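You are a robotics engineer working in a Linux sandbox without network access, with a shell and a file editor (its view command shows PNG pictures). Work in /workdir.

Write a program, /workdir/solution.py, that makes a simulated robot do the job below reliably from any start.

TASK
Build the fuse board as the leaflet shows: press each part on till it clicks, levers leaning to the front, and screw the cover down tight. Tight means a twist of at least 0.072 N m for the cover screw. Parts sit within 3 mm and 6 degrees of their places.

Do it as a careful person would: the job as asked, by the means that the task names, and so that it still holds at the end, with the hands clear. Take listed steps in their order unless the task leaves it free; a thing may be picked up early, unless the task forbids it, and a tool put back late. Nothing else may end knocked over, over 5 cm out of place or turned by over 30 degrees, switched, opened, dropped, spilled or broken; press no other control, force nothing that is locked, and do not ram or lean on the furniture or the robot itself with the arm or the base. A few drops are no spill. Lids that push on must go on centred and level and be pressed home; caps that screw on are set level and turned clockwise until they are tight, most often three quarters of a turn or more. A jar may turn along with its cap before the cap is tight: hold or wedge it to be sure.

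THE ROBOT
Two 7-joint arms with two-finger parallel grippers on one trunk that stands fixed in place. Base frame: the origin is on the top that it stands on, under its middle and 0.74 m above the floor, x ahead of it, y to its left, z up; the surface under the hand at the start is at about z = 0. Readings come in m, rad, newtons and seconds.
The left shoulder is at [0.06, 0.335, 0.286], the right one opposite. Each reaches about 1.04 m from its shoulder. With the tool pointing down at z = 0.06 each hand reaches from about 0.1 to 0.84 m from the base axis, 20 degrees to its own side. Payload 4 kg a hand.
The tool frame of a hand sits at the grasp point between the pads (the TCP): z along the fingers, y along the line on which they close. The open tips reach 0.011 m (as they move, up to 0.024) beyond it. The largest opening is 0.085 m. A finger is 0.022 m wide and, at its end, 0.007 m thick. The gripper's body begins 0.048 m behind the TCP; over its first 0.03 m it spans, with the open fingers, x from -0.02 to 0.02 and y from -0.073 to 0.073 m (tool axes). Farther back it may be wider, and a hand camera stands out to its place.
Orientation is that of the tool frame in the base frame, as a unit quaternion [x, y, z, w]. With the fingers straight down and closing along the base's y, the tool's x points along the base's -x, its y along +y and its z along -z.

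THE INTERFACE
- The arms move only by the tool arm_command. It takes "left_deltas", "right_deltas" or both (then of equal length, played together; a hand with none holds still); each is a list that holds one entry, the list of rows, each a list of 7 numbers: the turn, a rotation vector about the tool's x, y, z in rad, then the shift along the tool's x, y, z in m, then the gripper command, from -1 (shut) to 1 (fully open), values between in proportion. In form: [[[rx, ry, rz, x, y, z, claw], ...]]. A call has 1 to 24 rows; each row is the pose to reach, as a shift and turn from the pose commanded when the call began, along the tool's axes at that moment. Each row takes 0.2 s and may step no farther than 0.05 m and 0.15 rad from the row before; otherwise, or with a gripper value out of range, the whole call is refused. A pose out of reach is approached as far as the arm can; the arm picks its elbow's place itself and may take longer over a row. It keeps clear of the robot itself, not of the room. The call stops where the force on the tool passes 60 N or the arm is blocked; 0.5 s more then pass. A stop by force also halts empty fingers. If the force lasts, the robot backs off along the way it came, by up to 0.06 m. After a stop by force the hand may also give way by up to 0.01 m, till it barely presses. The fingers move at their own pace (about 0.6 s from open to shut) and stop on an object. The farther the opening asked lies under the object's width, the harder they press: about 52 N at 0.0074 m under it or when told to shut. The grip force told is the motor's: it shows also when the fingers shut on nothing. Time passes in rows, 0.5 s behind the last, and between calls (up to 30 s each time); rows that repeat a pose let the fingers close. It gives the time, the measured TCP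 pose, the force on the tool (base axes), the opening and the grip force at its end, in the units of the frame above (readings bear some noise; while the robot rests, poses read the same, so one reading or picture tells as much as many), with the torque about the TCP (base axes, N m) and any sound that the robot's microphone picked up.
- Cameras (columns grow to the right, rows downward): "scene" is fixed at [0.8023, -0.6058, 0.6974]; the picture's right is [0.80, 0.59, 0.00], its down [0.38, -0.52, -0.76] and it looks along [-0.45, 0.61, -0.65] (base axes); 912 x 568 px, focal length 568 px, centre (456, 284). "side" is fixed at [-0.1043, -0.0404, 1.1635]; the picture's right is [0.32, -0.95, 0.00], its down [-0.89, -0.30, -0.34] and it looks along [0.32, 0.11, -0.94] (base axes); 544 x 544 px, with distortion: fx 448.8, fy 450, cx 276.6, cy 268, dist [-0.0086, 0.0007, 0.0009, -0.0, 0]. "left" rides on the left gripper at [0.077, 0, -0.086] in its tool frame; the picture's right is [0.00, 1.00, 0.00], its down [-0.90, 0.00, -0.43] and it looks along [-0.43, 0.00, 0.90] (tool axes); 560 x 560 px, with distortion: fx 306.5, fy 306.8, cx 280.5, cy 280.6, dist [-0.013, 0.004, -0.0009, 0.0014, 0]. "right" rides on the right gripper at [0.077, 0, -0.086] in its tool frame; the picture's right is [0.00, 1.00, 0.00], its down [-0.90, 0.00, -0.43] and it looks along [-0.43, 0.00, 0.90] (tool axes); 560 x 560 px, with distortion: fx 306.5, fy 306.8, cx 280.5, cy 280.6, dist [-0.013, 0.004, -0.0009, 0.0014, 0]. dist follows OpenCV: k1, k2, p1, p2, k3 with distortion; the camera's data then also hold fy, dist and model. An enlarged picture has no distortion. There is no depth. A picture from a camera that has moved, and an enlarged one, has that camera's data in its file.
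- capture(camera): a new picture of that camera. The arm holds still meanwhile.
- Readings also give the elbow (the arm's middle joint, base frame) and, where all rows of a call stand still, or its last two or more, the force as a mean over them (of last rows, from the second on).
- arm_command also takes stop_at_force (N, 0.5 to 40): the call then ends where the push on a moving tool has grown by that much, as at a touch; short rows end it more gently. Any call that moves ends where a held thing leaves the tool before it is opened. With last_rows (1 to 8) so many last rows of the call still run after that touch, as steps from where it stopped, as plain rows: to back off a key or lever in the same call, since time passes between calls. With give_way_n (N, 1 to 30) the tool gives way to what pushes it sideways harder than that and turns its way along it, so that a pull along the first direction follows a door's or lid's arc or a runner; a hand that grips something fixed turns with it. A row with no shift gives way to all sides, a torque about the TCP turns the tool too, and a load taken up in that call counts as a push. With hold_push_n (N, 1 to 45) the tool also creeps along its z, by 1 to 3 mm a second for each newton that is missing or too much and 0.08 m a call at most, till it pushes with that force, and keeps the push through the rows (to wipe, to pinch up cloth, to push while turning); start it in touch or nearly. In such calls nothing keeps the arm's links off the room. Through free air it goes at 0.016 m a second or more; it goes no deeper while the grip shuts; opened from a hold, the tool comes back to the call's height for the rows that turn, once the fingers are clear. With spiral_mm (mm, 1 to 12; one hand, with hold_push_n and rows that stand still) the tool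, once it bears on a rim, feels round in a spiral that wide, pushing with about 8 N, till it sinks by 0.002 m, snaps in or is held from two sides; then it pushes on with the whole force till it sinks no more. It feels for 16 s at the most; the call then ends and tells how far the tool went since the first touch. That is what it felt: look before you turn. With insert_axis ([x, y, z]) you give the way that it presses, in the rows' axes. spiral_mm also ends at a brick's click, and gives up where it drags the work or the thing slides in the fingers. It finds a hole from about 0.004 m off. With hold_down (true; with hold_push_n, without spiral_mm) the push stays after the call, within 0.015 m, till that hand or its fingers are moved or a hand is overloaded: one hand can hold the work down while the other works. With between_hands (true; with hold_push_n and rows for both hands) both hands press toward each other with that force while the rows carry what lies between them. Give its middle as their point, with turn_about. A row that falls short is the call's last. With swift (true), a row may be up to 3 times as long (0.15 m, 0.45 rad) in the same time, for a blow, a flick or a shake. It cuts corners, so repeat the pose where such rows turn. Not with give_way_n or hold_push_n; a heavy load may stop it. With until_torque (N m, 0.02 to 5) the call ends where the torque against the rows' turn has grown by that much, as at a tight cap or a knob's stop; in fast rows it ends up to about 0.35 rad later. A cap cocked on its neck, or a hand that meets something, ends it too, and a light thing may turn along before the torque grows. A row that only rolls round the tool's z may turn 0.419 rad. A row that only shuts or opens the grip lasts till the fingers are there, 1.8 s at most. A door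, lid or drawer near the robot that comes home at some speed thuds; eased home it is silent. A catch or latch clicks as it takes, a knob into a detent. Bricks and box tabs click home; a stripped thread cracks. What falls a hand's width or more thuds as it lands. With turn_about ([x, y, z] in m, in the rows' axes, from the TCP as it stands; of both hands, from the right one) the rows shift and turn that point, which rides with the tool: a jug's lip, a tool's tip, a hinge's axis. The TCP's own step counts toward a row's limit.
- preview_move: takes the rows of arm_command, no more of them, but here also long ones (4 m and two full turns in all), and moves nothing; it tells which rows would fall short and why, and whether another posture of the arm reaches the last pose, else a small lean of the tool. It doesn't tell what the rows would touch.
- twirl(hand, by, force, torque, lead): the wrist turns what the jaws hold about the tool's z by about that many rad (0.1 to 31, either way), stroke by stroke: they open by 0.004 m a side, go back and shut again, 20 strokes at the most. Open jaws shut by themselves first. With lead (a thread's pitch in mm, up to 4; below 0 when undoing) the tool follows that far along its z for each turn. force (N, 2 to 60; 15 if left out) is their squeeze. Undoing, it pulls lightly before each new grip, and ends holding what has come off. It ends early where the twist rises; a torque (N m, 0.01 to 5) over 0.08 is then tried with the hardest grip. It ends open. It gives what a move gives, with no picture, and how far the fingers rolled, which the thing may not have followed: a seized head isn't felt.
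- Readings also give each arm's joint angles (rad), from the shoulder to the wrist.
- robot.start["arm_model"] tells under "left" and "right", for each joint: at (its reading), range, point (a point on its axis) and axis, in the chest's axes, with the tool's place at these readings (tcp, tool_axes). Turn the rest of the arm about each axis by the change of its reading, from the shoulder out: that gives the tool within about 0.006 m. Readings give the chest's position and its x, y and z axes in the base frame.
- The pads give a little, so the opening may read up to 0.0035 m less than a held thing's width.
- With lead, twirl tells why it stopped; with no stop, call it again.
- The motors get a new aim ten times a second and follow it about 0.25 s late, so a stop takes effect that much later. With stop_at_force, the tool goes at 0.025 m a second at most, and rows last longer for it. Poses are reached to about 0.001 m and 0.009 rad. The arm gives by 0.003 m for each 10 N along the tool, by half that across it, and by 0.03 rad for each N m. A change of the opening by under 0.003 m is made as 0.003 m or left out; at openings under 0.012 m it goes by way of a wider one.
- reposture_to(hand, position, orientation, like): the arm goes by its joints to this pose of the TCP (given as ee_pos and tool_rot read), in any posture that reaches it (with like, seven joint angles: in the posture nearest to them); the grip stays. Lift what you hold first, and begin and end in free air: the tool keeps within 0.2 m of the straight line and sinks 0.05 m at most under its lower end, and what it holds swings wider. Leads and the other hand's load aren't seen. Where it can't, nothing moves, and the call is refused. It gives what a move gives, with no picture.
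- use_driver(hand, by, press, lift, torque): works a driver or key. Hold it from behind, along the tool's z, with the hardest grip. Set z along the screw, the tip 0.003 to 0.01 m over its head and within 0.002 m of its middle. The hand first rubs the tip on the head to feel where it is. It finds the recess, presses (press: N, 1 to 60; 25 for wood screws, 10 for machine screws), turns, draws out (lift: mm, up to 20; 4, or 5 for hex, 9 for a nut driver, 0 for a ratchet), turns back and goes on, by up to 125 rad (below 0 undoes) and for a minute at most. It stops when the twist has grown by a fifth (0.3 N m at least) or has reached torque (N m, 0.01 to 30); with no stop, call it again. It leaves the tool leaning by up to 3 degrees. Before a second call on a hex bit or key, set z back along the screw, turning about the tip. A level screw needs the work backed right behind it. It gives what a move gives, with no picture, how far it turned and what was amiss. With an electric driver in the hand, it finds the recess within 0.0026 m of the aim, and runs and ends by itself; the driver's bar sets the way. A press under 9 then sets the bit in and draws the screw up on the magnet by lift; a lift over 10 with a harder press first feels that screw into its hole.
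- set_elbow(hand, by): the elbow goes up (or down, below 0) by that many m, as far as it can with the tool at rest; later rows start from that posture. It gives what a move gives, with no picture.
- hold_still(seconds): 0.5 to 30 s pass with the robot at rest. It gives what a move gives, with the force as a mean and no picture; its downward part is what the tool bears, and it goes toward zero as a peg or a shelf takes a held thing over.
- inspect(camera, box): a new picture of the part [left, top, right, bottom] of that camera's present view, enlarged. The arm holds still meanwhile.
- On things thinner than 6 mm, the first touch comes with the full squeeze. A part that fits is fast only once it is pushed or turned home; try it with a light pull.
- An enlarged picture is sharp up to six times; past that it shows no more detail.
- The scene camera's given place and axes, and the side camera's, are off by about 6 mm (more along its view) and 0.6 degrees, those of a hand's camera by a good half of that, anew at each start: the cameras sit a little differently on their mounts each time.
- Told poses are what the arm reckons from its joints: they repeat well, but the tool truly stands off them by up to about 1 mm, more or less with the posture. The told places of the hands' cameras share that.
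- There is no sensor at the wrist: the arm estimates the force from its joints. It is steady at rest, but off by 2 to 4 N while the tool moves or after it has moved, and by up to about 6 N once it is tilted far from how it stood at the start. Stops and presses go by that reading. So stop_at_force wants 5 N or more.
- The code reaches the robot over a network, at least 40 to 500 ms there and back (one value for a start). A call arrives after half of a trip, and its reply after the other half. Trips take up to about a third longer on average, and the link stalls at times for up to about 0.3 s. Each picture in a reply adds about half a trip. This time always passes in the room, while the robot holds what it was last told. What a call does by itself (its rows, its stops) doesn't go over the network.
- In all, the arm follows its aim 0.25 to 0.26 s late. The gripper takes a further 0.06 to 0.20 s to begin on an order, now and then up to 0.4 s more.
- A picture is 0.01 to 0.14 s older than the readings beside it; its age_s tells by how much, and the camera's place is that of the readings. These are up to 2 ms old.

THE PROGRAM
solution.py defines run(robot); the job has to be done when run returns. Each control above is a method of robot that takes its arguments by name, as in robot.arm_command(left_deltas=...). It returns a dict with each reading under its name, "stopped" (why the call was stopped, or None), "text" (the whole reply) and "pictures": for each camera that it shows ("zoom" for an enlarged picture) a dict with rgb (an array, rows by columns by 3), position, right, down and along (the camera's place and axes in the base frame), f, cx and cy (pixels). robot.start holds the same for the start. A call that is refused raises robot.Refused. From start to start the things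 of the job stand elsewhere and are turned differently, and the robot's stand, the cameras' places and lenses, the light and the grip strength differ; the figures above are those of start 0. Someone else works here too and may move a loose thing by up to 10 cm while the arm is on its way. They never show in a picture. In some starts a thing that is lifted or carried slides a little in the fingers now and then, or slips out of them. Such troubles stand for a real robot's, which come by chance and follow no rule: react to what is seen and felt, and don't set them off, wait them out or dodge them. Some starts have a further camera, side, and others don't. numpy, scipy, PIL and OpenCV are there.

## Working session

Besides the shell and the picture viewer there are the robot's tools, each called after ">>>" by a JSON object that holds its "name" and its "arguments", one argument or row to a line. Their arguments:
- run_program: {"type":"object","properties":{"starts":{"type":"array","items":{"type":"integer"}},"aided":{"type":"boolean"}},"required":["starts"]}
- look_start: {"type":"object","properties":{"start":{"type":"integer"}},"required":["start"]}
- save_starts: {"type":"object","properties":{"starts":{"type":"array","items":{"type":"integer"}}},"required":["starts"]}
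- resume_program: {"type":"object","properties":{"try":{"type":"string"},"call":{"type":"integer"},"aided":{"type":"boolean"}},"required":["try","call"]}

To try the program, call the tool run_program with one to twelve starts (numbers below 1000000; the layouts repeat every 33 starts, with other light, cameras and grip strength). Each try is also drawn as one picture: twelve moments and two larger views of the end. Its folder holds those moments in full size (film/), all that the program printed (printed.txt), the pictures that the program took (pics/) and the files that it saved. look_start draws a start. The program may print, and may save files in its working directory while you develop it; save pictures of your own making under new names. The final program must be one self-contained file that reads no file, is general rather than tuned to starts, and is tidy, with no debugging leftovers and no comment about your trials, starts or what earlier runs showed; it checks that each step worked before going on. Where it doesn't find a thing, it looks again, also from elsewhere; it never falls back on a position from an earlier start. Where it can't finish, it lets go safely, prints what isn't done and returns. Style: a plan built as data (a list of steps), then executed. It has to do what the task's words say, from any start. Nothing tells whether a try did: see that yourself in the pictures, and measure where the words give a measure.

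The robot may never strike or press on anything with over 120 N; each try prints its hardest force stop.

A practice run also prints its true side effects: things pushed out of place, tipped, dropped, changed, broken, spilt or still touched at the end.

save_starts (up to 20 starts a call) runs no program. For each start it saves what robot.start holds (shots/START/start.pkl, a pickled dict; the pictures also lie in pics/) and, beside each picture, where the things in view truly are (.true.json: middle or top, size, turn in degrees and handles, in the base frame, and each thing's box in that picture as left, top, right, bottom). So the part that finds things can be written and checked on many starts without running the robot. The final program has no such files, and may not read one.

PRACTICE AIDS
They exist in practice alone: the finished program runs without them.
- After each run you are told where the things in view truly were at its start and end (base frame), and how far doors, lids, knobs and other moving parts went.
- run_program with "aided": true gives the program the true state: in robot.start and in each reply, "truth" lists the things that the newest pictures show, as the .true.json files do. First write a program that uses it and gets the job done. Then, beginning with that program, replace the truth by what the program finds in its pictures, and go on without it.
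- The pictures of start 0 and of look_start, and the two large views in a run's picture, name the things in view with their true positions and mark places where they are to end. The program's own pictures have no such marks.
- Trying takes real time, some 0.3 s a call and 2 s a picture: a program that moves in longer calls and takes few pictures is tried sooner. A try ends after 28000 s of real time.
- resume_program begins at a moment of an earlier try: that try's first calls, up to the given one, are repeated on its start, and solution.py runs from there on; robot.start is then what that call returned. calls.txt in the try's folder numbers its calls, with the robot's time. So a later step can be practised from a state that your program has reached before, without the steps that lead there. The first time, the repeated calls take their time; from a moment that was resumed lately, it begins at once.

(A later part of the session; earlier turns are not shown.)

```bash
cd /workdir && cat tmp/cfg.txt && wc -l src/*.py && grep "FELL\|sits\|##  " runs/062_start*/trace.txt | head -120
```

```text
{'until': 14, 'fall': {8: {'green bar': 30, 'cover': 62}, 9: {'blue bar': 25, 'grey breaker': 35, 'cover': 50}, 10: {'green bar': 18, 'blank': 40, 'cover': 44}, 11: {'surge module': 35, 'cover': 38}, 12: {'yellow breaker': 42, 'cover': 58}, 13: {'green bar': 45, 'blue bar': 40, 'cover': 55}, 14: {'busbar': 14, 'cover': 62}, 16: {'blue bar': 55, 'purple breaker': 50, 'cover': 48}, 22: {'cover': 60}, 15: {'green bar': 60, 'earth leakage trip': 38, 'cover': 41}}, 'recover': 1, 'maxcalls': 1000}   216 src/a_geometry.py
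   118 src/b_chain.py
   109 src/c_shapes.py
    43 src/c_shapes_robot.py
   155 src/d_vision.py
   195 src/d_vision_search.py
   125 src/e_things.py
   154 src/f_arm.py
   351 src/g_planner.py
    90 src/h_pilot.py
   281 src/i_scout.py
   224 src/j_hands.py
   298 src/k_fitter.py
    62 src/z_plan.py
  2421 total
runs/062_start10/trace.txt:[91 231s] ## FELL green bar 18 op 0.0 '' view 22 [0.  1.  1.1] {'size': [0.088, 0.016, 0.025]}
runs/062_start10/trace.txt:[91 231s] ##   INJECTED fall of green bar
runs/062_start10/trace.txt:[106 265s] ## sits green bar True [0.4 0.6 0.9] [-0.2 -0.2  0.1]
runs/062_start10/trace.txt:[580 1058s] ## FELL blank 40 op 0.0 '' view 130 [-1.9 -0.1 15. ] {'size': [0.018, 0.082, 0.072]}
runs/062_start10/trace.txt:[580 1058s] ##   INJECTED fall of blank
runs/062_start10/trace.txt:[600 1101s] ## sits blank False
runs/062_start11/trace.txt:[254 467s] ## FELL surge module 35 op 0.0 '' view 57 [-2.7 -0.6 -0.2] {'size': [0.018, 0.082, 0.075]}
runs/062_start11/trace.txt:[254 467s] ##   INJECTED fall of surge module
runs/062_start11/trace.txt:[268 491s] ## sits surge module True [-0.8 -0.3 -0.4] [-0.  -0.4 -0.8]
runs/062_start11/trace.txt:[734 1190s] ## FELL cover 38 op 0.0 '' view 164 [-0.7  2.4  5. ] {'size': [0.289, 0.199, 0.05]}
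runs/062_start11/trace.txt:[734 1190s] ##   INJECTED fall of cover
runs/062_start11/trace.txt:[749 1218s] ## sits cover True [-1.   0.1  5.1] [-3.3  0.1  0.1]
runs/062_start12/trace.txt:[65 200s] ##   the fingers shut to 0 mm at the green bar
runs/062_start12/trace.txt:[494 1040s] ## FELL yellow breaker 42 op 0.0 '' view 109 [-5.  -0.1  0. ] {'size': [0.018, 0.082, 0.082]}
runs/062_start12/trace.txt:[494 1040s] ##   INJECTED fall of yellow breaker
runs/062_start12/trace.txt:[515 1092s] ## sits yellow breaker True [-5.2  0.6 -0.3] [ 0.3 -0.1  1.1]
runs/062_start12/trace.txt:[699 1428s] ## FELL cover 58 op 0.0 '' view 155 [-1.  1.  4.] {'size': [0.289, 0.199, 0.05]}
runs/062_start12/trace.txt:[699 1428s] ##   INJECTED fall of cover
runs/062_start12/trace.txt:[712 1456s] ## sits cover True [0.2 1.3 2.4] [ 0.1 -1.8  0.3]
runs/062_start13/trace.txt:[96 246s] ## FELL green bar 45 op 0.0 '' view 22 [0.2 0.2 1.1] {'size': [0.088, 0.016, 0.025]}
runs/062_start13/trace.txt:[96 246s] ##   INJECTED fall of green bar
runs/062_start13/trace.txt:[112 282s] ## sits green bar True [ 0.3 -0.   1.6] [-0.  -0.   0.3]
runs/062_start13/trace.txt:[184 424s] ## FELL blue bar 40 op 0.0 '' view 38 [-11.8   0.3   3.1] {'size': [0.088, 0.016, 0.025]}
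runs/062_start13/trace.txt:[184 424s] ##   INJECTED fall of blue bar
runs/062_start13/trace.txt:[199 454s] ## sits blue bar True [-13.3   0.3   3.8] [-0.2  4.2 -0.5]
runs/062_start13/trace.txt:[763 1408s] ## FELL cover 55 op 0.0 '' view 159 [0.3 1.2 0. ] {'size': [0.289, 0.199, 0.05]}
runs/062_start13/trace.txt:[763 1408s] ##   INJECTED fall of cover
runs/062_start13/trace.txt:[778 1442s] ## sits cover True [ 1.   0.5 -1.4] [-0.1 -0.1 -0.4]
runs/062_start14/trace.txt:[478 861s] ##   the yellow breaker wasn't lifted: stopped in row 5 (left hand): the held thing left the tool; the commanded pose is now the measured one
runs/062_start14/trace.txt:[669 1183s] ## FELL busbar 14 op 0.0 '' view 146 [ 0.3 -0.3  1. ] {'size': [0.108, 0.029, 0.019]}
runs/062_start14/trace.txt:[669 1183s] ##   INJECTED fall of busbar
runs/062_start14/trace.txt:[687 1221s] ## sits busbar True [-0.3 -0.4  0.3] [-0.7  0.1  0.1]
runs/062_start14/trace.txt:[773 1368s] ## FELL cover 62 op 0.0 '' view 169 [-0.7 -0.3  0. ] {'size': [0.289, 0.199, 0.05]}
runs/062_start14/trace.txt:[773 1368s] ##   INJECTED fall of cover
runs/062_start14/trace.txt:[788 1400s] ## sits cover True [-1.8 -1.3 -1. ] [-0.1  0.3  0.1]
runs/062_start15/trace.txt:[53 155s] ##   the green bar is not as it was
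runs/062_start15/trace.txt:[99 226s] ## FELL green bar 60 op 0.0 '' view 24 [ 0.2 -0.1  1.1] {'size': [0.088, 0.016, 0.025]}
runs/062_start15/trace.txt:[99 226s] ##   INJECTED fall of green bar
runs/062_start15/trace.txt:[118 270s] ## sits green bar True [0.1 0.4 0.2] [ 0.1 -0.4  0.3]
runs/062_start15/trace.txt:[370 687s] ## FELL earth leakage trip 38 op 0.0 '' view 80 [ 0.3 -1.   6. ] {'size': [0.036, 0.082, 0.082]}
runs/062_start15/trace.txt:[370 687s] ##   INJECTED fall of earth leakage trip
runs/062_start15/trace.txt:[385 715s] ## sits earth leakage trip True [-1.3  0.1  4.5] [0.6 2.2 0.4]
runs/062_start15/trace.txt:[779 1270s] ## FELL cover 41 op 0.0 '' view 164 [ 0.3 -1.   0. ] {'size': [0.289, 0.199, 0.05]}
runs/062_start15/trace.txt:[779 1270s] ##   INJECTED fall of cover
runs/062_start15/trace.txt:[794 1300s] ## sits cover True [-1.4 -0.9 -0.1] [ 0.1 -0.1  0.1]
runs/062_start16/trace.txt:[95 241s] ##   the blue bar is not as it was
runs/062_start16/trace.txt:[137 300s] ## FELL blue bar 55 op 0.0 '' view 33 [-0.4  0.4  1.1] {'size': [0.088, 0.016, 0.025]}
runs/062_start16/trace.txt:[137 300s] ##   INJECTED fall of blue bar
runs/062_start16/trace.txt:[151 324s] ## sits blue bar True [-0.   0.   1.4] [ 0.  -0.2 -0.4]
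runs/062_start16/trace.txt:[352 635s] ## FELL purple breaker 50 op 0.0 '' view 81 [-6.2  0.3  0. ] {'size': [0.018, 0.082, 0.082]}
runs/062_start16/trace.txt:[352 635s] ##   INJECTED fall of purple breaker
runs/062_start16/trace.txt:[366 658s] ## sits purple breaker True [-5.3  0.3 -0.4] [-0.1 -0.  -0.8]
runs/062_start16/trace.txt:[718 1152s] ## FELL cover 48 op 0.0 '' view 158 [0.8 1.3 5. ] {'size': [0.289, 0.199, 0.05]}
runs/062_start16/trace.txt:[718 1152s] ##   INJECTED fall of cover
runs/062_start16/trace.txt:[732 1174s] ## sits cover False
runs/062_start22/trace.txt:[130 290s] ##   the isolator is not as it was
runs/062_start22/trace.txt:[644 1117s] ## FELL cover 60 op 0.0 '' view 140 [-0.9 -1.   0. ] {'size': [0.289, 0.199, 0.05]}
runs/062_start22/trace.txt:[644 1117s] ##   INJECTED fall of cover
runs/062_start22/trace.txt:[658 1141s] ## sits cover True [-0.6 -1.3  0.5] [-0.1  0.1  0.2]
runs/062_start8/trace.txt:[91 240s] ## FELL green bar 30 op 0.0 '' view 22 [-3.   0.2  4.2] {'size': [0.088, 0.016, 0.025]}
runs/062_start8/trace.txt:[91 240s] ##   INJECTED fall of green bar
runs/062_start8/trace.txt:[102 260s] ## sits green bar False
runs/062_start9/trace.txt:[149 294s] ## FELL blue bar 25 op 0.0 '' view 35 [-0.1  0.6  1.1] {'size': [0.088, 0.016, 0.025]}
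runs/062_start9/trace.txt:[149 294s] ##   INJECTED fall of blue bar
runs/062_start9/trace.txt:[166 330s] ## sits blue bar True [-0.3  0.4  0.6] [ 0.1 -0.1  0. ]
runs/062_start9/trace.txt:[494 808s] ## FELL grey breaker 35 op 0.0 '' view 115 [-4.8  0.3  0. ] {'size': [0.018, 0.082, 0.082]}
runs/062_start9/trace.txt:[494 808s] ##   INJECTED fall of grey breaker
runs/062_start9/trace.txt:[507 830s] ## sits grey breaker True [-4.6 -0.2 -0.7] [-0.2  0.2 -0.7]
runs/062_start9/trace.txt:[747 1186s] ## FELL cover 50 op 0.0 '' view 173 [0.2 0.4 0. ] {'size': [0.289, 0.199, 0.05]}
runs/062_start9/trace.txt:[747 1186s] ##   INJECTED fall of cover
runs/062_start9/trace.txt:[761 1213s] ## sits cover True [-0.5 -0.2 -1.6] [-0.   0.1 -0.2]
```

```bash
cd /workdir && cat src/i_scout.py
```

```text
# ---------------------------------------------------------------- looking

BOARD_TOP = 465                     # mm: how high the board at the back of the bench may be
WIDE_VIEWS = [                      # arm, camera's place, what it looks at, heading in degrees
    (1, (0.35, -0.11, 0.572), (0.28, -0.1, 0), 15), (1, (0.47, -0.22, 0.59), (0.5, -0.22, 0), 10),
    (1, (0.37, -0.41, 0.572), (0.3, -0.38, 0), -15), (0, (0.36, 0.52, 0.572), (0.28, 0.53, 0), 25),
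    (0, (0.46, 0.42, 0.59), (0.48, 0.42, 0), 10), (0, (0.35, 0.16, 0.572), (0.28, 0.15, 0), -20),
    (0, (0.55, 0.08, 0.6), (0.78, 0, 0), -20)]
FOUND = 0.33                        # the grade from which a sighting counts
TRUST = 0.08                        # by how much a new idea of a thing's pose has to beat the old one, or an odd way up a usual one
RAW_SPREAD = np.array([8 * MM, 8 * MM, 8 * MM, 0.02, 0.02, 0.04])       # the errors of a view before calibration
VIEW_SPREAD = np.array([1.5 * MM, 1.5 * MM, MM, 0.004, 0.004, 0.006])   # and after it
GRIP_SPREAD = np.array([3 * MM, 0.8 * MM, 3 * MM, 0.012, 0.1, 0.012])
PLACE_SPREAD = np.array([2 * MM, 1.5 * MM, 2 * MM, 0.015, 0.03, 0.015])


class Scout:
    """Keeps the poses of the things up to date from the hands' pictures."""

    def __init__(self, planner, pilot):
        self.planner, self.pilot, self.box = planner, pilot, planner.box

    def look(self, arm, at=None, span=0.0):
        """A view from an arm's camera; enlarged to span around a point, if one is given."""
        robot = [body for each in self.planner.arms for body in each.bodies()] + [(shape, np.eye(4)) for shape in mast_shapes()]
        return View(arm.picture(at, span), arm.pose @ arm.camera, arm.mount, robot)

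    def vacant(self, thing, at, *without):
        """Whether a thing at a pose would be clear of all else that is known."""
        others = [(shape if thing.small else shape.envelope, T) for shape, T in self.planner.bodies(thing, *without)]
        twins = (np.linalg.norm((apply(at, shape.middle) - apply(T, shape.middle))[:2]) for shape, T in others if shape.radius < SMALL)
        return thing.shape.clearance(at[None], others, SNUG)[0] > -3.5 * MM and not (thing.small and any(far < 0.013 for far in twins))

    def note(self, thing, seen):
        thing.pose, thing.seen = seen.pose, seen
        for other in self.planner.things:
            if other.nest and other.nest[0] is thing:
                other.pose = seen.pose @ other.nest[1]
                other.sockets = (other.pose, *other.sockets[1:])

    def find(self, things, areas, views, fallen=True):
        """Searches areas (view, middle, span) for things and gives each its best sighting that is vacant. Tells those found."""
        sightings, bodies = [], self.planner.bodies(*things)
        for view, middle, span in areas:
            plans = cache(partial(Plan, view, middle=middle, span=span, bodies=bodies))
            for thing in things:
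                for way_up, template in enumerate(thing.templates[:None if fallen else len(thing.rests)]):
                    known = [(thing.pose, TRUST)] if thing.pose is not None and thing.template_at(thing.pose) is template else []
                    for guess, trust in known + [(guess, 0) for guess in plans(template.cell).search(template, 8 if thing.small else 3)]:
                        gaps = (gap(guess, seen.pose) for _, seen, other in sightings if other is thing)
                        if self.vacant(thing, guess, *things) and not any(far < 2 * template.cell and angle < 0.12 for far, angle in gaps):
                            familiar = thing.pose is not None and np.linalg.norm(apply(guess, thing.shape.middle) - thing.middle) < 0.012
                            seen = examine(template, guess, views, bodies, 2 * template.cell, familiar)
                            sightings.append((seen.grade + trust - TRUST * (way_up >= len(thing.rests)), seen, thing))
        missing = list(things)
        for _, seen, thing in sorted(sightings, key=lambda entry: -entry[0]):
            if thing in missing and seen.grade > FOUND and self.vacant(thing, seen.pose, *missing):
                self.note(thing, seen)
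                missing.remove(thing)
        return [thing for thing in things if thing not in missing]

    def refine(self, thing, views):
        """Fits a thing that has been found more closely, and turns it round if its colours call for that and its edges allow it."""
        bodies = self.planner.bodies(thing)
        seen = examine(thing.seen.template, thing.pose, views, bodies)
        if template := thing.template_at(turned := thing.reversed(seen.pose)):
            old, new = (examine(*idea, views, bodies, familiar=False) for idea in ((seen.template, seen.pose), (template, turned)))
            if new.grade > old.grade + TRUST and new.support > old.support - TRUST / 2:
                seen = examine(template, turned, views, bodies)
        if seen.grade > FOUND:
            self.note(thing, seen)
        return seen

    def sight(self, thing, view, spread, reaches, aside=(0,)):
        """A fixed thing as one view shows it, with all the errors of that view: the best of the fits that start so many mm aside."""
        starts, bodies = [nudge(thing.pose, step) for step in steps(x=aside, y=aside)], self.planner.bodies(thing)
        fits = (fit(thing.shape, start, [view], pose(start[:3, 3]), spread, reaches, bodies) for start in starts)
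        return max(fits, key=lambda seen: seen.support)

    def calibrate(self, views):
        """Finds how the cameras truly sit on the hands, from (arm, view) of the box."""
        for reaches, aside in (((10, 6, 3, 2), (0, -8, 8)), ((3, 2, 1), (0, -3, 3)), ((2, 1), (0,))):
            fits = [(arm, view, self.sight(self.box, view, RAW_SPREAD, np.array(reaches) * MM, aside)) for arm, view in views
                    if view.shows(apply(self.box.pose, self.box.shape.vertices)).mean() > 0.6]
            sightings = [(arm.side, view.told, inv(view.pose) @ seen.pose, seen.doubt) for arm, view, seen in fits if seen.support > 0.45]
            self.box.pose = calibrate(self.box.pose, sightings, {arm.side: arm.mount for arm in self.planner.arms})

    def fence(self, floor, *solids):
        """Keeps the hands above a floor, and away from the mast and from solids in the frame of the box."""
        self.planner.floor = floor
        self.planner.fixtures = [(shape, np.eye(4)) for shape in mast_shapes()] + [(Shape([solid]), self.box.pose) for solid in solids]

    def sweep(self):
        """Looks over the bench from high up, and finds the box. Gives (arm, view, what it looks at) for each picture."""
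        arms, shots, boxes = self.planner.arms, [], []
        for arm in arms:
            arm.claw = FULL_OPENING
            arm.rise(max(BOARD_TOP * MM + 0.035 - arm.pose[2, 3], 0))
        self.fence(BOARD_TOP * MM - 0.01)
        for index, eye, target, heading in WIDE_VIEWS:
            if self.pilot.travel(arms[index], eye_pose(eye, target, heading * DEG)):
                shots.append((arms[index], view := self.look(arms[index]), np.array(target)))
                if self.find([self.box], [(view, np.array(target), 0.32)], [view]):
                    boxes.append(self.box.seen)
        if not boxes:
            raise Snag("the box isn't found")
        self.note(self.box, max(boxes, key=lambda seen: seen.grade * seen.shown))
        return shots

    def circle(self):
        """Looks at the box closely with each hand, from several sides. Gives (arm, view) for each picture."""
        shots = []
        for arm, angle in itertools.product(self.planner.arms, (-85, 85, 0)):
            bearing = math.atan2(*(self.box.middle - arm.chain.shoulder)[1::-1])
            if self.pilot.overlook([arm], self.box.middle, 0.25, bearing + (angle + np.array([0, -15, 15])) * DEG):
                shots.append((arm, self.look(arm)))
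        return shots

    def survey(self):
        """Calibrates the cameras on the box, finds all things, and fences off the board behind them and the wall at their side."""
        planner, shots = self.planner, self.sweep()
        self.fence(0.11, board := block("", both(1500), (420, 620), (0, BOARD_TOP)), block("", both(350), (190, 420), (0, 280)))
        self.calibrate(close := [shot[:2] for shot in shots] + self.circle())
        behind = apply(self.box.pose, (0, 0.32, 0.1))
        if arm := self.pilot.overlook(planner.arms, behind, 0.52):
            shots.append((arm, self.look(arm), behind))
        self.fence(0.3, board)
        views, areas = [view for _, view, *_ in close + shots[-1:]], [(view, target, 0.32) for _, view, target in shots]
        wanted = [thing for thing in planner.things if thing is not self.box and not thing.nest]
        leaflet, *others = sorted(wanted, key=lambda thing: -thing.shape.radius)
        if not self.find([leaflet], [(view, behind, 0.18) for view, *_ in areas[-4:]], views):
            self.search(leaflet, behind)
        slid = (examine(leaflet.seen.template, nudge(leaflet.pose, step), views, planner.bodies(leaflet), 8 * MM)
                for step in steps(x=range(-72, 73, 12)))
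        self.note(leaflet, max(slid, key=lambda seen: seen.grade))
        for group in (others[:1], others[1:]):
            self.find(group, areas, views, fallen=False)
        points = np.vstack([apply(thing.pose, (thing.bulk or thing.shape).vertices) for thing in planner.things if thing.pose is not None])
        points = apply(inv(self.box.pose), np.vstack([points, np.zeros(3), *(0.75 * arm.chain.shoulder for arm in planner.arms)]))
        planner.bench = ConvexHull(apply(self.box.pose, grid(*zip(points.min(0), points.max(0))))[:, :2]).equations
        left = points[:, 0].min() / MM - 150
        self.fence(0.0, board, block("", (left - 300, left), both(1500), (0, 1500)))
        for thing in others:
            if thing.pose is None:
                self.search(thing)
            else:
                self.refine(thing, views)

    def confirm(self, arm, thing, view):
        """Whether a thing that has just been found holds good together with a second picture, from aslant. A small one is enlarged."""
        middle, radius, bodies = thing.middle, thing.shape.radius, self.planner.bodies(thing)
        zoom, avoided = ((middle, 0.04), 4 * unit(middle - view.pose[:3, 3])) if thing.small else ((), thing.pose[:3, 1])
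        sights = [(sight, abs(sight @ avoided) + 3 * (not in_sight(middle - 0.2 * sight, middle[None], bodies)[0]))
                  for sight in sight_lines(35, 8)]
        views = [self.look(arm, *zoom) if zoom else view]
        if self.pilot.aim([arm], middle, 0.2 + 1.2 * radius, sights):
            views.append(self.look(arm, *zoom))
        thing.pose = None
        return bool(self.find([thing], [(each, middle, radius + 0.012) for each in views], views)) and thing.seen.grade > 1.3 * FOUND

    def spy(self, thing, place):
        """Whether a lost thing is found around a place. The hands keep high enough to pass over it."""
        planner, floor = self.planner, self.planner.floor
        planner.floor, found = max(floor, 0.09), False
        with suppress(Snag):
            if arm := self.pilot.overlook([arm for arm in planner.arms if not arm.load], place, 0.28 + 1.2 * thing.shape.radius):
                self.review(view := self.look(arm), thing)
                found = self.find([thing], [(view, place, 0.22)], [view]) and self.confirm(arm, thing, view)
        planner.floor, thing.pose = floor, thing.pose if found else None
        return found

    def search(self, thing, start=None):
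        """Looks for a thing: in its sockets, then near to start or to where it was last, then from many places."""
        if start is None:
            known = [each.middle for each in self.planner.things if each.pose is not None]
            start = np.median(known, axis=0) if thing.pose is None else thing.middle
        thing.pose = thing.nest = None
        caught = (self.stands(thing, at) if thing.small else np.linalg.norm((at[:3, 3] - start)[:2]) < 0.06 and self.sits(thing, at)
                  for at in thing.sockets)
        if any(caught) or self.spy(thing, start * (1, 1, 0) + 0.02 * Z):
            return
        places, bench = grid(*(np.arange(low, high, 0.2) for low, high in BENCH.T), [0.02]), self.planner.bench
        if bench is not None:
            places = places[(places[:, :2] @ bench[:, :2].T + bench[:, 2]).max(1) < 0.12]
        places = places[np.argsort(np.linalg.norm(places - start, axis=1))]
        if not any(self.spy(thing, place) for place in [*places, *places[:16] + (0.07, 0.07, 0)]):
            raise Stuck(f"the {thing.name} can't be found")

    def sides(self, point, distance):
        """Brings an idle hand's camera to see a point from three sides in turn. Yields the arm each time."""
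        idle = [arm for arm in self.planner.arms if not arm.load]
        for side in np.split(sight_lines(35, 12), 3):
            if arm := self.pilot.aim(idle, point, distance, [(sight, 0.0) for sight in side]):
                yield arm

    def sits(self, thing, at):
        """Whether a part is seen to have fallen into its place, or nearly so."""
        thing.pose, thing.seen, bodies = at, None, self.planner.bodies(thing)
        views = [self.look(arm) for arm in self.sides(thing.middle, 0.22 + thing.shape.radius)]
        starts = (nudge(at, step) for step in steps(x=range(-18, 19, 6), z=(0, 3, 6)))
        seen = max((examine(thing.template_at(at), start, views, bodies) for start in starts), key=lambda each: each.grade)
        tilted = best_fit(thing.shape, seen.pose, views, seen.pose @ pose(thing.shape.middle), PLACE_SPREAD, steps(), bodies)
        thing.pose = tilted.pose if seen.grade > 1.3 * FOUND else None
        return thing.pose is not None

    def stands(self, thing, at, arm=None):
        """Whether a small thing is seen to stand in a hole: by an arm from where that is, or else from other sides."""
        thing.pose, thing.seen, middle = at, None, apply(at, thing.shape.middle)
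        arms = itertools.chain([arm] if arm else [], self.sides(middle, 0.22))
        aslant = (each for each in arms if unit(apply(each.pose, CAMERA) - middle)[2] < 0.94)
        for error, support in (self.centre(each, thing.shape, at) for each in aslant):
            if support > 0.53 and np.linalg.norm(error[:3, 3]) < 3 * MM:
                return True
        thing.pose = None
        return False

    def review(self, view, *without):
        """Checks the loose things that a view shows, and follows those that have been moved."""
        for thing in self.planner.things:
            followed = thing.loose and thing.seen and thing.pose is not None and not thing.small and thing not in without
            if followed and view.shows(thing.middle[None])[0]:
                here = examine(thing.seen.template, thing.pose, [view], self.planner.bodies(thing))
                if here.shown > 0.7 and here.grade < 0.7 * FOUND:
                    before = thing.seen
                    if self.find([thing], [(view, thing.middle, 0.13)], [view]) and thing.seen.grade < 1.5 * FOUND:
                        self.note(thing, before)

    def respot(self, arm, thing):
        """Looks anew at a thing on the bench, or at one that stands on another. Tells whether it is in the picture."""
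        view = self.look(arm)
        self.review(view, thing)
        if thing.seen and not thing.small:
            return bool(self.find([thing], [(view, thing.middle, 0.12)], [view])) and self.refine(thing, [view]).shown > 0.4
        if thing.nest:
            self.refine(thing.nest[0], [view])
        if thing.small:
            view = self.look(arm, thing.middle, 0.04)
        seen = self.sight(thing, view, VIEW_SPREAD * (1, 1, 0, 0, 0, 0), (2 * MM, MM, MM / 2))
        thing.pose = seen.pose
        return seen.support > 0.35

    def centre(self, arm, shape, at):
        """Finds a small round thing at a known height. Gives its shift from a pose, and how well the view bears that out."""
        view = self.look(arm, apply(at, shape.middle), 0.03)
        seen = best_fit(shape, at, [view], pose(at[:3, 3]), np.array([1.5, 1.5, 0, 0, 0, 0]) * MM, steps(x=(-2, 0, 2), y=(-2, 0, 2)), ())
        return seen.pose @ inv(at), seen.support

    def sense_load(self, arm, view):
        """Finds how a held thing sits between the pads. Tells how well the view bears that out."""
        thing = arm.load
        settle = partial(best_fit, thing.shape, thing.pose, [view], arm.pads, GRIP_SPREAD, bodies=self.planner.bodies(thing))
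        seen = settle(steps())
        for enough, slides, pitches in ((0.76, (-5, 0, 5), (0,)), (0.58, range(-14, 15, 7), range(-24, 25, 12))):
            if seen.support < enough and (slid := settle(steps(x=slides, z=slides, pitch=pitches))).support > seen.support + 0.12:
                seen = slid
        kept, turned = (fit(thing.shape, at, [view], arm.pads, GRIP_SPREAD / 3, (1.5 * MM, MM), self.planner.bodies(thing))
                        for at in (seen.pose, thing.reversed(seen.pose)))
        if max(seen.support, kept.support) + 0.06 < turned.support > 0.66:
            seen = turned
        arm.hold(thing, replace(arm.grip, pose=inv(seen.pose) @ arm.pose))
        return seen.support

    def anchor(self, view, thing):
        """Shifts a view so that a fixed thing shows where it is known to be. Gives the shift; None if too little of it shows."""
        seen = self.sight(thing, view, VIEW_SPREAD, (4 * MM, 2 * MM, MM, MM / 2))
        if seen.support < 0.4 or np.linalg.det(seen.doubt) > np.prod(VIEW_SPREAD ** 2) / 500:
            return None
        view.told = (error := thing.pose @ inv(seen.pose)) @ view.told
        return error

    def gauge(self, holder, views, anchor):
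        """Fits a held thing as views show it against a fixed one. The first view is the holder's."""
        thing, errors = holder.load, [self.anchor(view, anchor) for view in views]
        own = np.eye(4) if errors[0] is None else errors[0]
        seen = best_fit(thing.shape, own @ thing.pose, [view for view, error in zip(views, errors) if error is not None], own @ holder.pads,
                        PLACE_SPREAD, [*steps(x=(0, -3, 3)), *steps(z=(-3, 3))], self.planner.bodies(thing))
        if own is errors[0]:
            holder.hold(thing, replace(holder.grip, pose=inv(seen.pose) @ own @ holder.pose))
        return seen
```

```bash
cd /workdir && cat tmp/d54.py; cat tools/replay.py; for s in 8 10 16; do grep -n "FELL" -A22 runs/062_start$s/trace.txt | grep "look\|sits\|FELL" | tail -12; done
```

```text
import sys,re; sys.path.insert(0,'/workdir/tools')
from replay import *
plan={kw.get('name'):kw for _,_,kw in make_plan()}
for run in runs('061'):
    for l in open(f'runs/{run}/trace.txt'):
        m=re.search(r'FELL (.*?) \d+ op.*view (\d+) (\[.*?\])',l)
        if not m: continue
        n=int(m[2]); f,arm,v0,T=at(run,n-1); f,arm,v,T=at(run,n); t=f.things[m[1]]; kw=plan[m[1]]
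        A=f.berth(kw['place'],kw['way']).poses[0]; B=f.planner.bodies(t); views=[v0,v]
        seen=max((examine(t.template_at(A),nudge(A,s),views,B,familiar=False) for s in steps(x=range(-18,19,6),z=(0,3,6))),key=lambda e:e.grade)
        ti=best_fit(t.shape,seen.pose,views,seen.pose@pose(t.shape.middle),PLACE_SPREAD,steps(),B); R=f.box.pose[:3,:3]
        print(run,m[1],'true',m[3],'grade %.2f'%seen.grade,'sup %.2f %.2f'%(seen.support,ti.support),((apply(ti.pose,t.shape.middle)-apply(A,t.shape.middle))@R*1000).round(1),(rotvec(ti.pose@inv(A))@R/DEG).round(1))
from dev import *
TN={'green bar':'green terminal bar','blue bar':'blue terminal bar','isolator':'main isolator','blank':'blank module','cover':'fuse board cover','screwdriver':'green screwdriver'}
_F={}
def restore(f,S):
    for t in f.planner.things:
        t.pose,t.loose,s,*m=S['things'].get(t.name) or S['things'].get({'first screw':'left screw','second screw':'right screw'}.get(t.name),(None,t.loose,None))
        if m: t.nest=(f.things['screw holder'],shift(-.022 if 'first' in t.name else .022,0,.006)) if m[0] else None
        t.seen=s and Sighting(s[0],t.pose,t.templates[s[1]],s[2])
    for a,(m,load,grip,claw,P,q,op) in zip(f.arms,S['arms']):
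        a.mount[:]=m;a.claw=claw;a.load=load and f.things[{'left screw':'first screw','right screw':'second screw'}.get(load,load)];a.grip=grip and Grip(**grip);a.pose=P;a.q=q;a.opening=op
    f.planner.bench=S['bench'];f.planner.fixtures[2:]=[(Shape([('',v)]),T) for v,T in S['fix']]
def fitter(run):
    if run not in _F:
        st=pickle.load(open(f'/workdir/runs/{run}/start.pkl','rb'))
        _F[run]=Fitter(type('R',(),dict(start=st)),make_things())
    return _F[run]
def state(run,k):
    f=fitter(run);restore(f,pickle.load(open(f'/workdir/runs/{run}/state{k}.pkl','rb')));return f
def at(run,n):
    f=fitter(run);D=pickle.load(open(f'/workdir/runs/{run}/views/{n:03d}.pkl','rb'));restore(f,D['state'])
    arm=f.arms[D['side']=='right'];pic=dict(D['pic'],rgb=cv2.imdecode(D['pic']['rgb'],1))
    robot=[b for a in f.arms for b in a.bodies()]+[(s,np.eye(4)) for s in mast_shapes()]
    return f,arm,View(pic,arm.pose@arm.camera,arm.mount,robot),D['truth']
def nviews(run): return len(glob.glob(f'/workdir/runs/{run}/views/*.pkl'))
def tru(T,name): 
    t=T.get(TN.get(name,name));return t and np.array(t['centre'])
def runs(p): return sorted((d.split('/')[-1] for d in glob.glob(f'/workdir/runs/{p}*')),key=lambda d:(d.split('_')[0],int(d.split('start')[1])))
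121:[91 240s] ## FELL green bar 30 op 0.0 '' view 22 [-3.   0.2  4.2] {'size': [0.088, 0.016, 0.025]}
127-[96 248s]   look left 23
131-[100 256s]   look left 24
133-[102 260s]   look left 25
134-[102 260s] ## sits green bar False
140-[108 275s]   look right 26
113:[91 231s] ## FELL green bar 18 op 0.0 '' view 22 [0.  1.  1.1] {'size': [0.088, 0.016, 0.025]}
122-[99 248s]   look left 23
126-[103 259s]   look left 24
129-[106 265s]   look left 25
130-[106 265s] ## sits green bar True [0.4 0.6 0.9] [-0.2 -0.2  0.1]
774:[580 1058s] ## FELL blank 40 op 0.0 '' view 130 [-1.9 -0.1 15. ] {'size': [0.018, 0.082, 0.072]}
783-[588 1072s]   look left 131
789-[594 1086s]   look right 132
795-[600 1101s]   look left 133
796-[600 1101s] ## sits blank False
463:[352 635s] ## FELL purple breaker 50 op 0.0 '' view 81 [-6.2  0.3  0. ] {'size': [0.018, 0.082, 0.082]}
471-[359 646s]   look left 82
473-[361 648s]   look left 83
478-[366 658s]   look right 84
479-[366 658s] ## sits purple breaker True [-5.3  0.3 -0.4] [-0.1 -0.  -0.8]
485-[371 670s]   look left 85
937:[718 1152s] ## FELL cover 48 op 0.0 '' view 158 [0.8 1.3 5. ] {'size': [0.289, 0.199, 0.05]}
945-[725 1163s]   look left 159
947-[727 1164s]   look left 160
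952-[732 1174s]   look right 161
953-[732 1174s] ## sits cover False
956-[735 1183s]   look right 162
```

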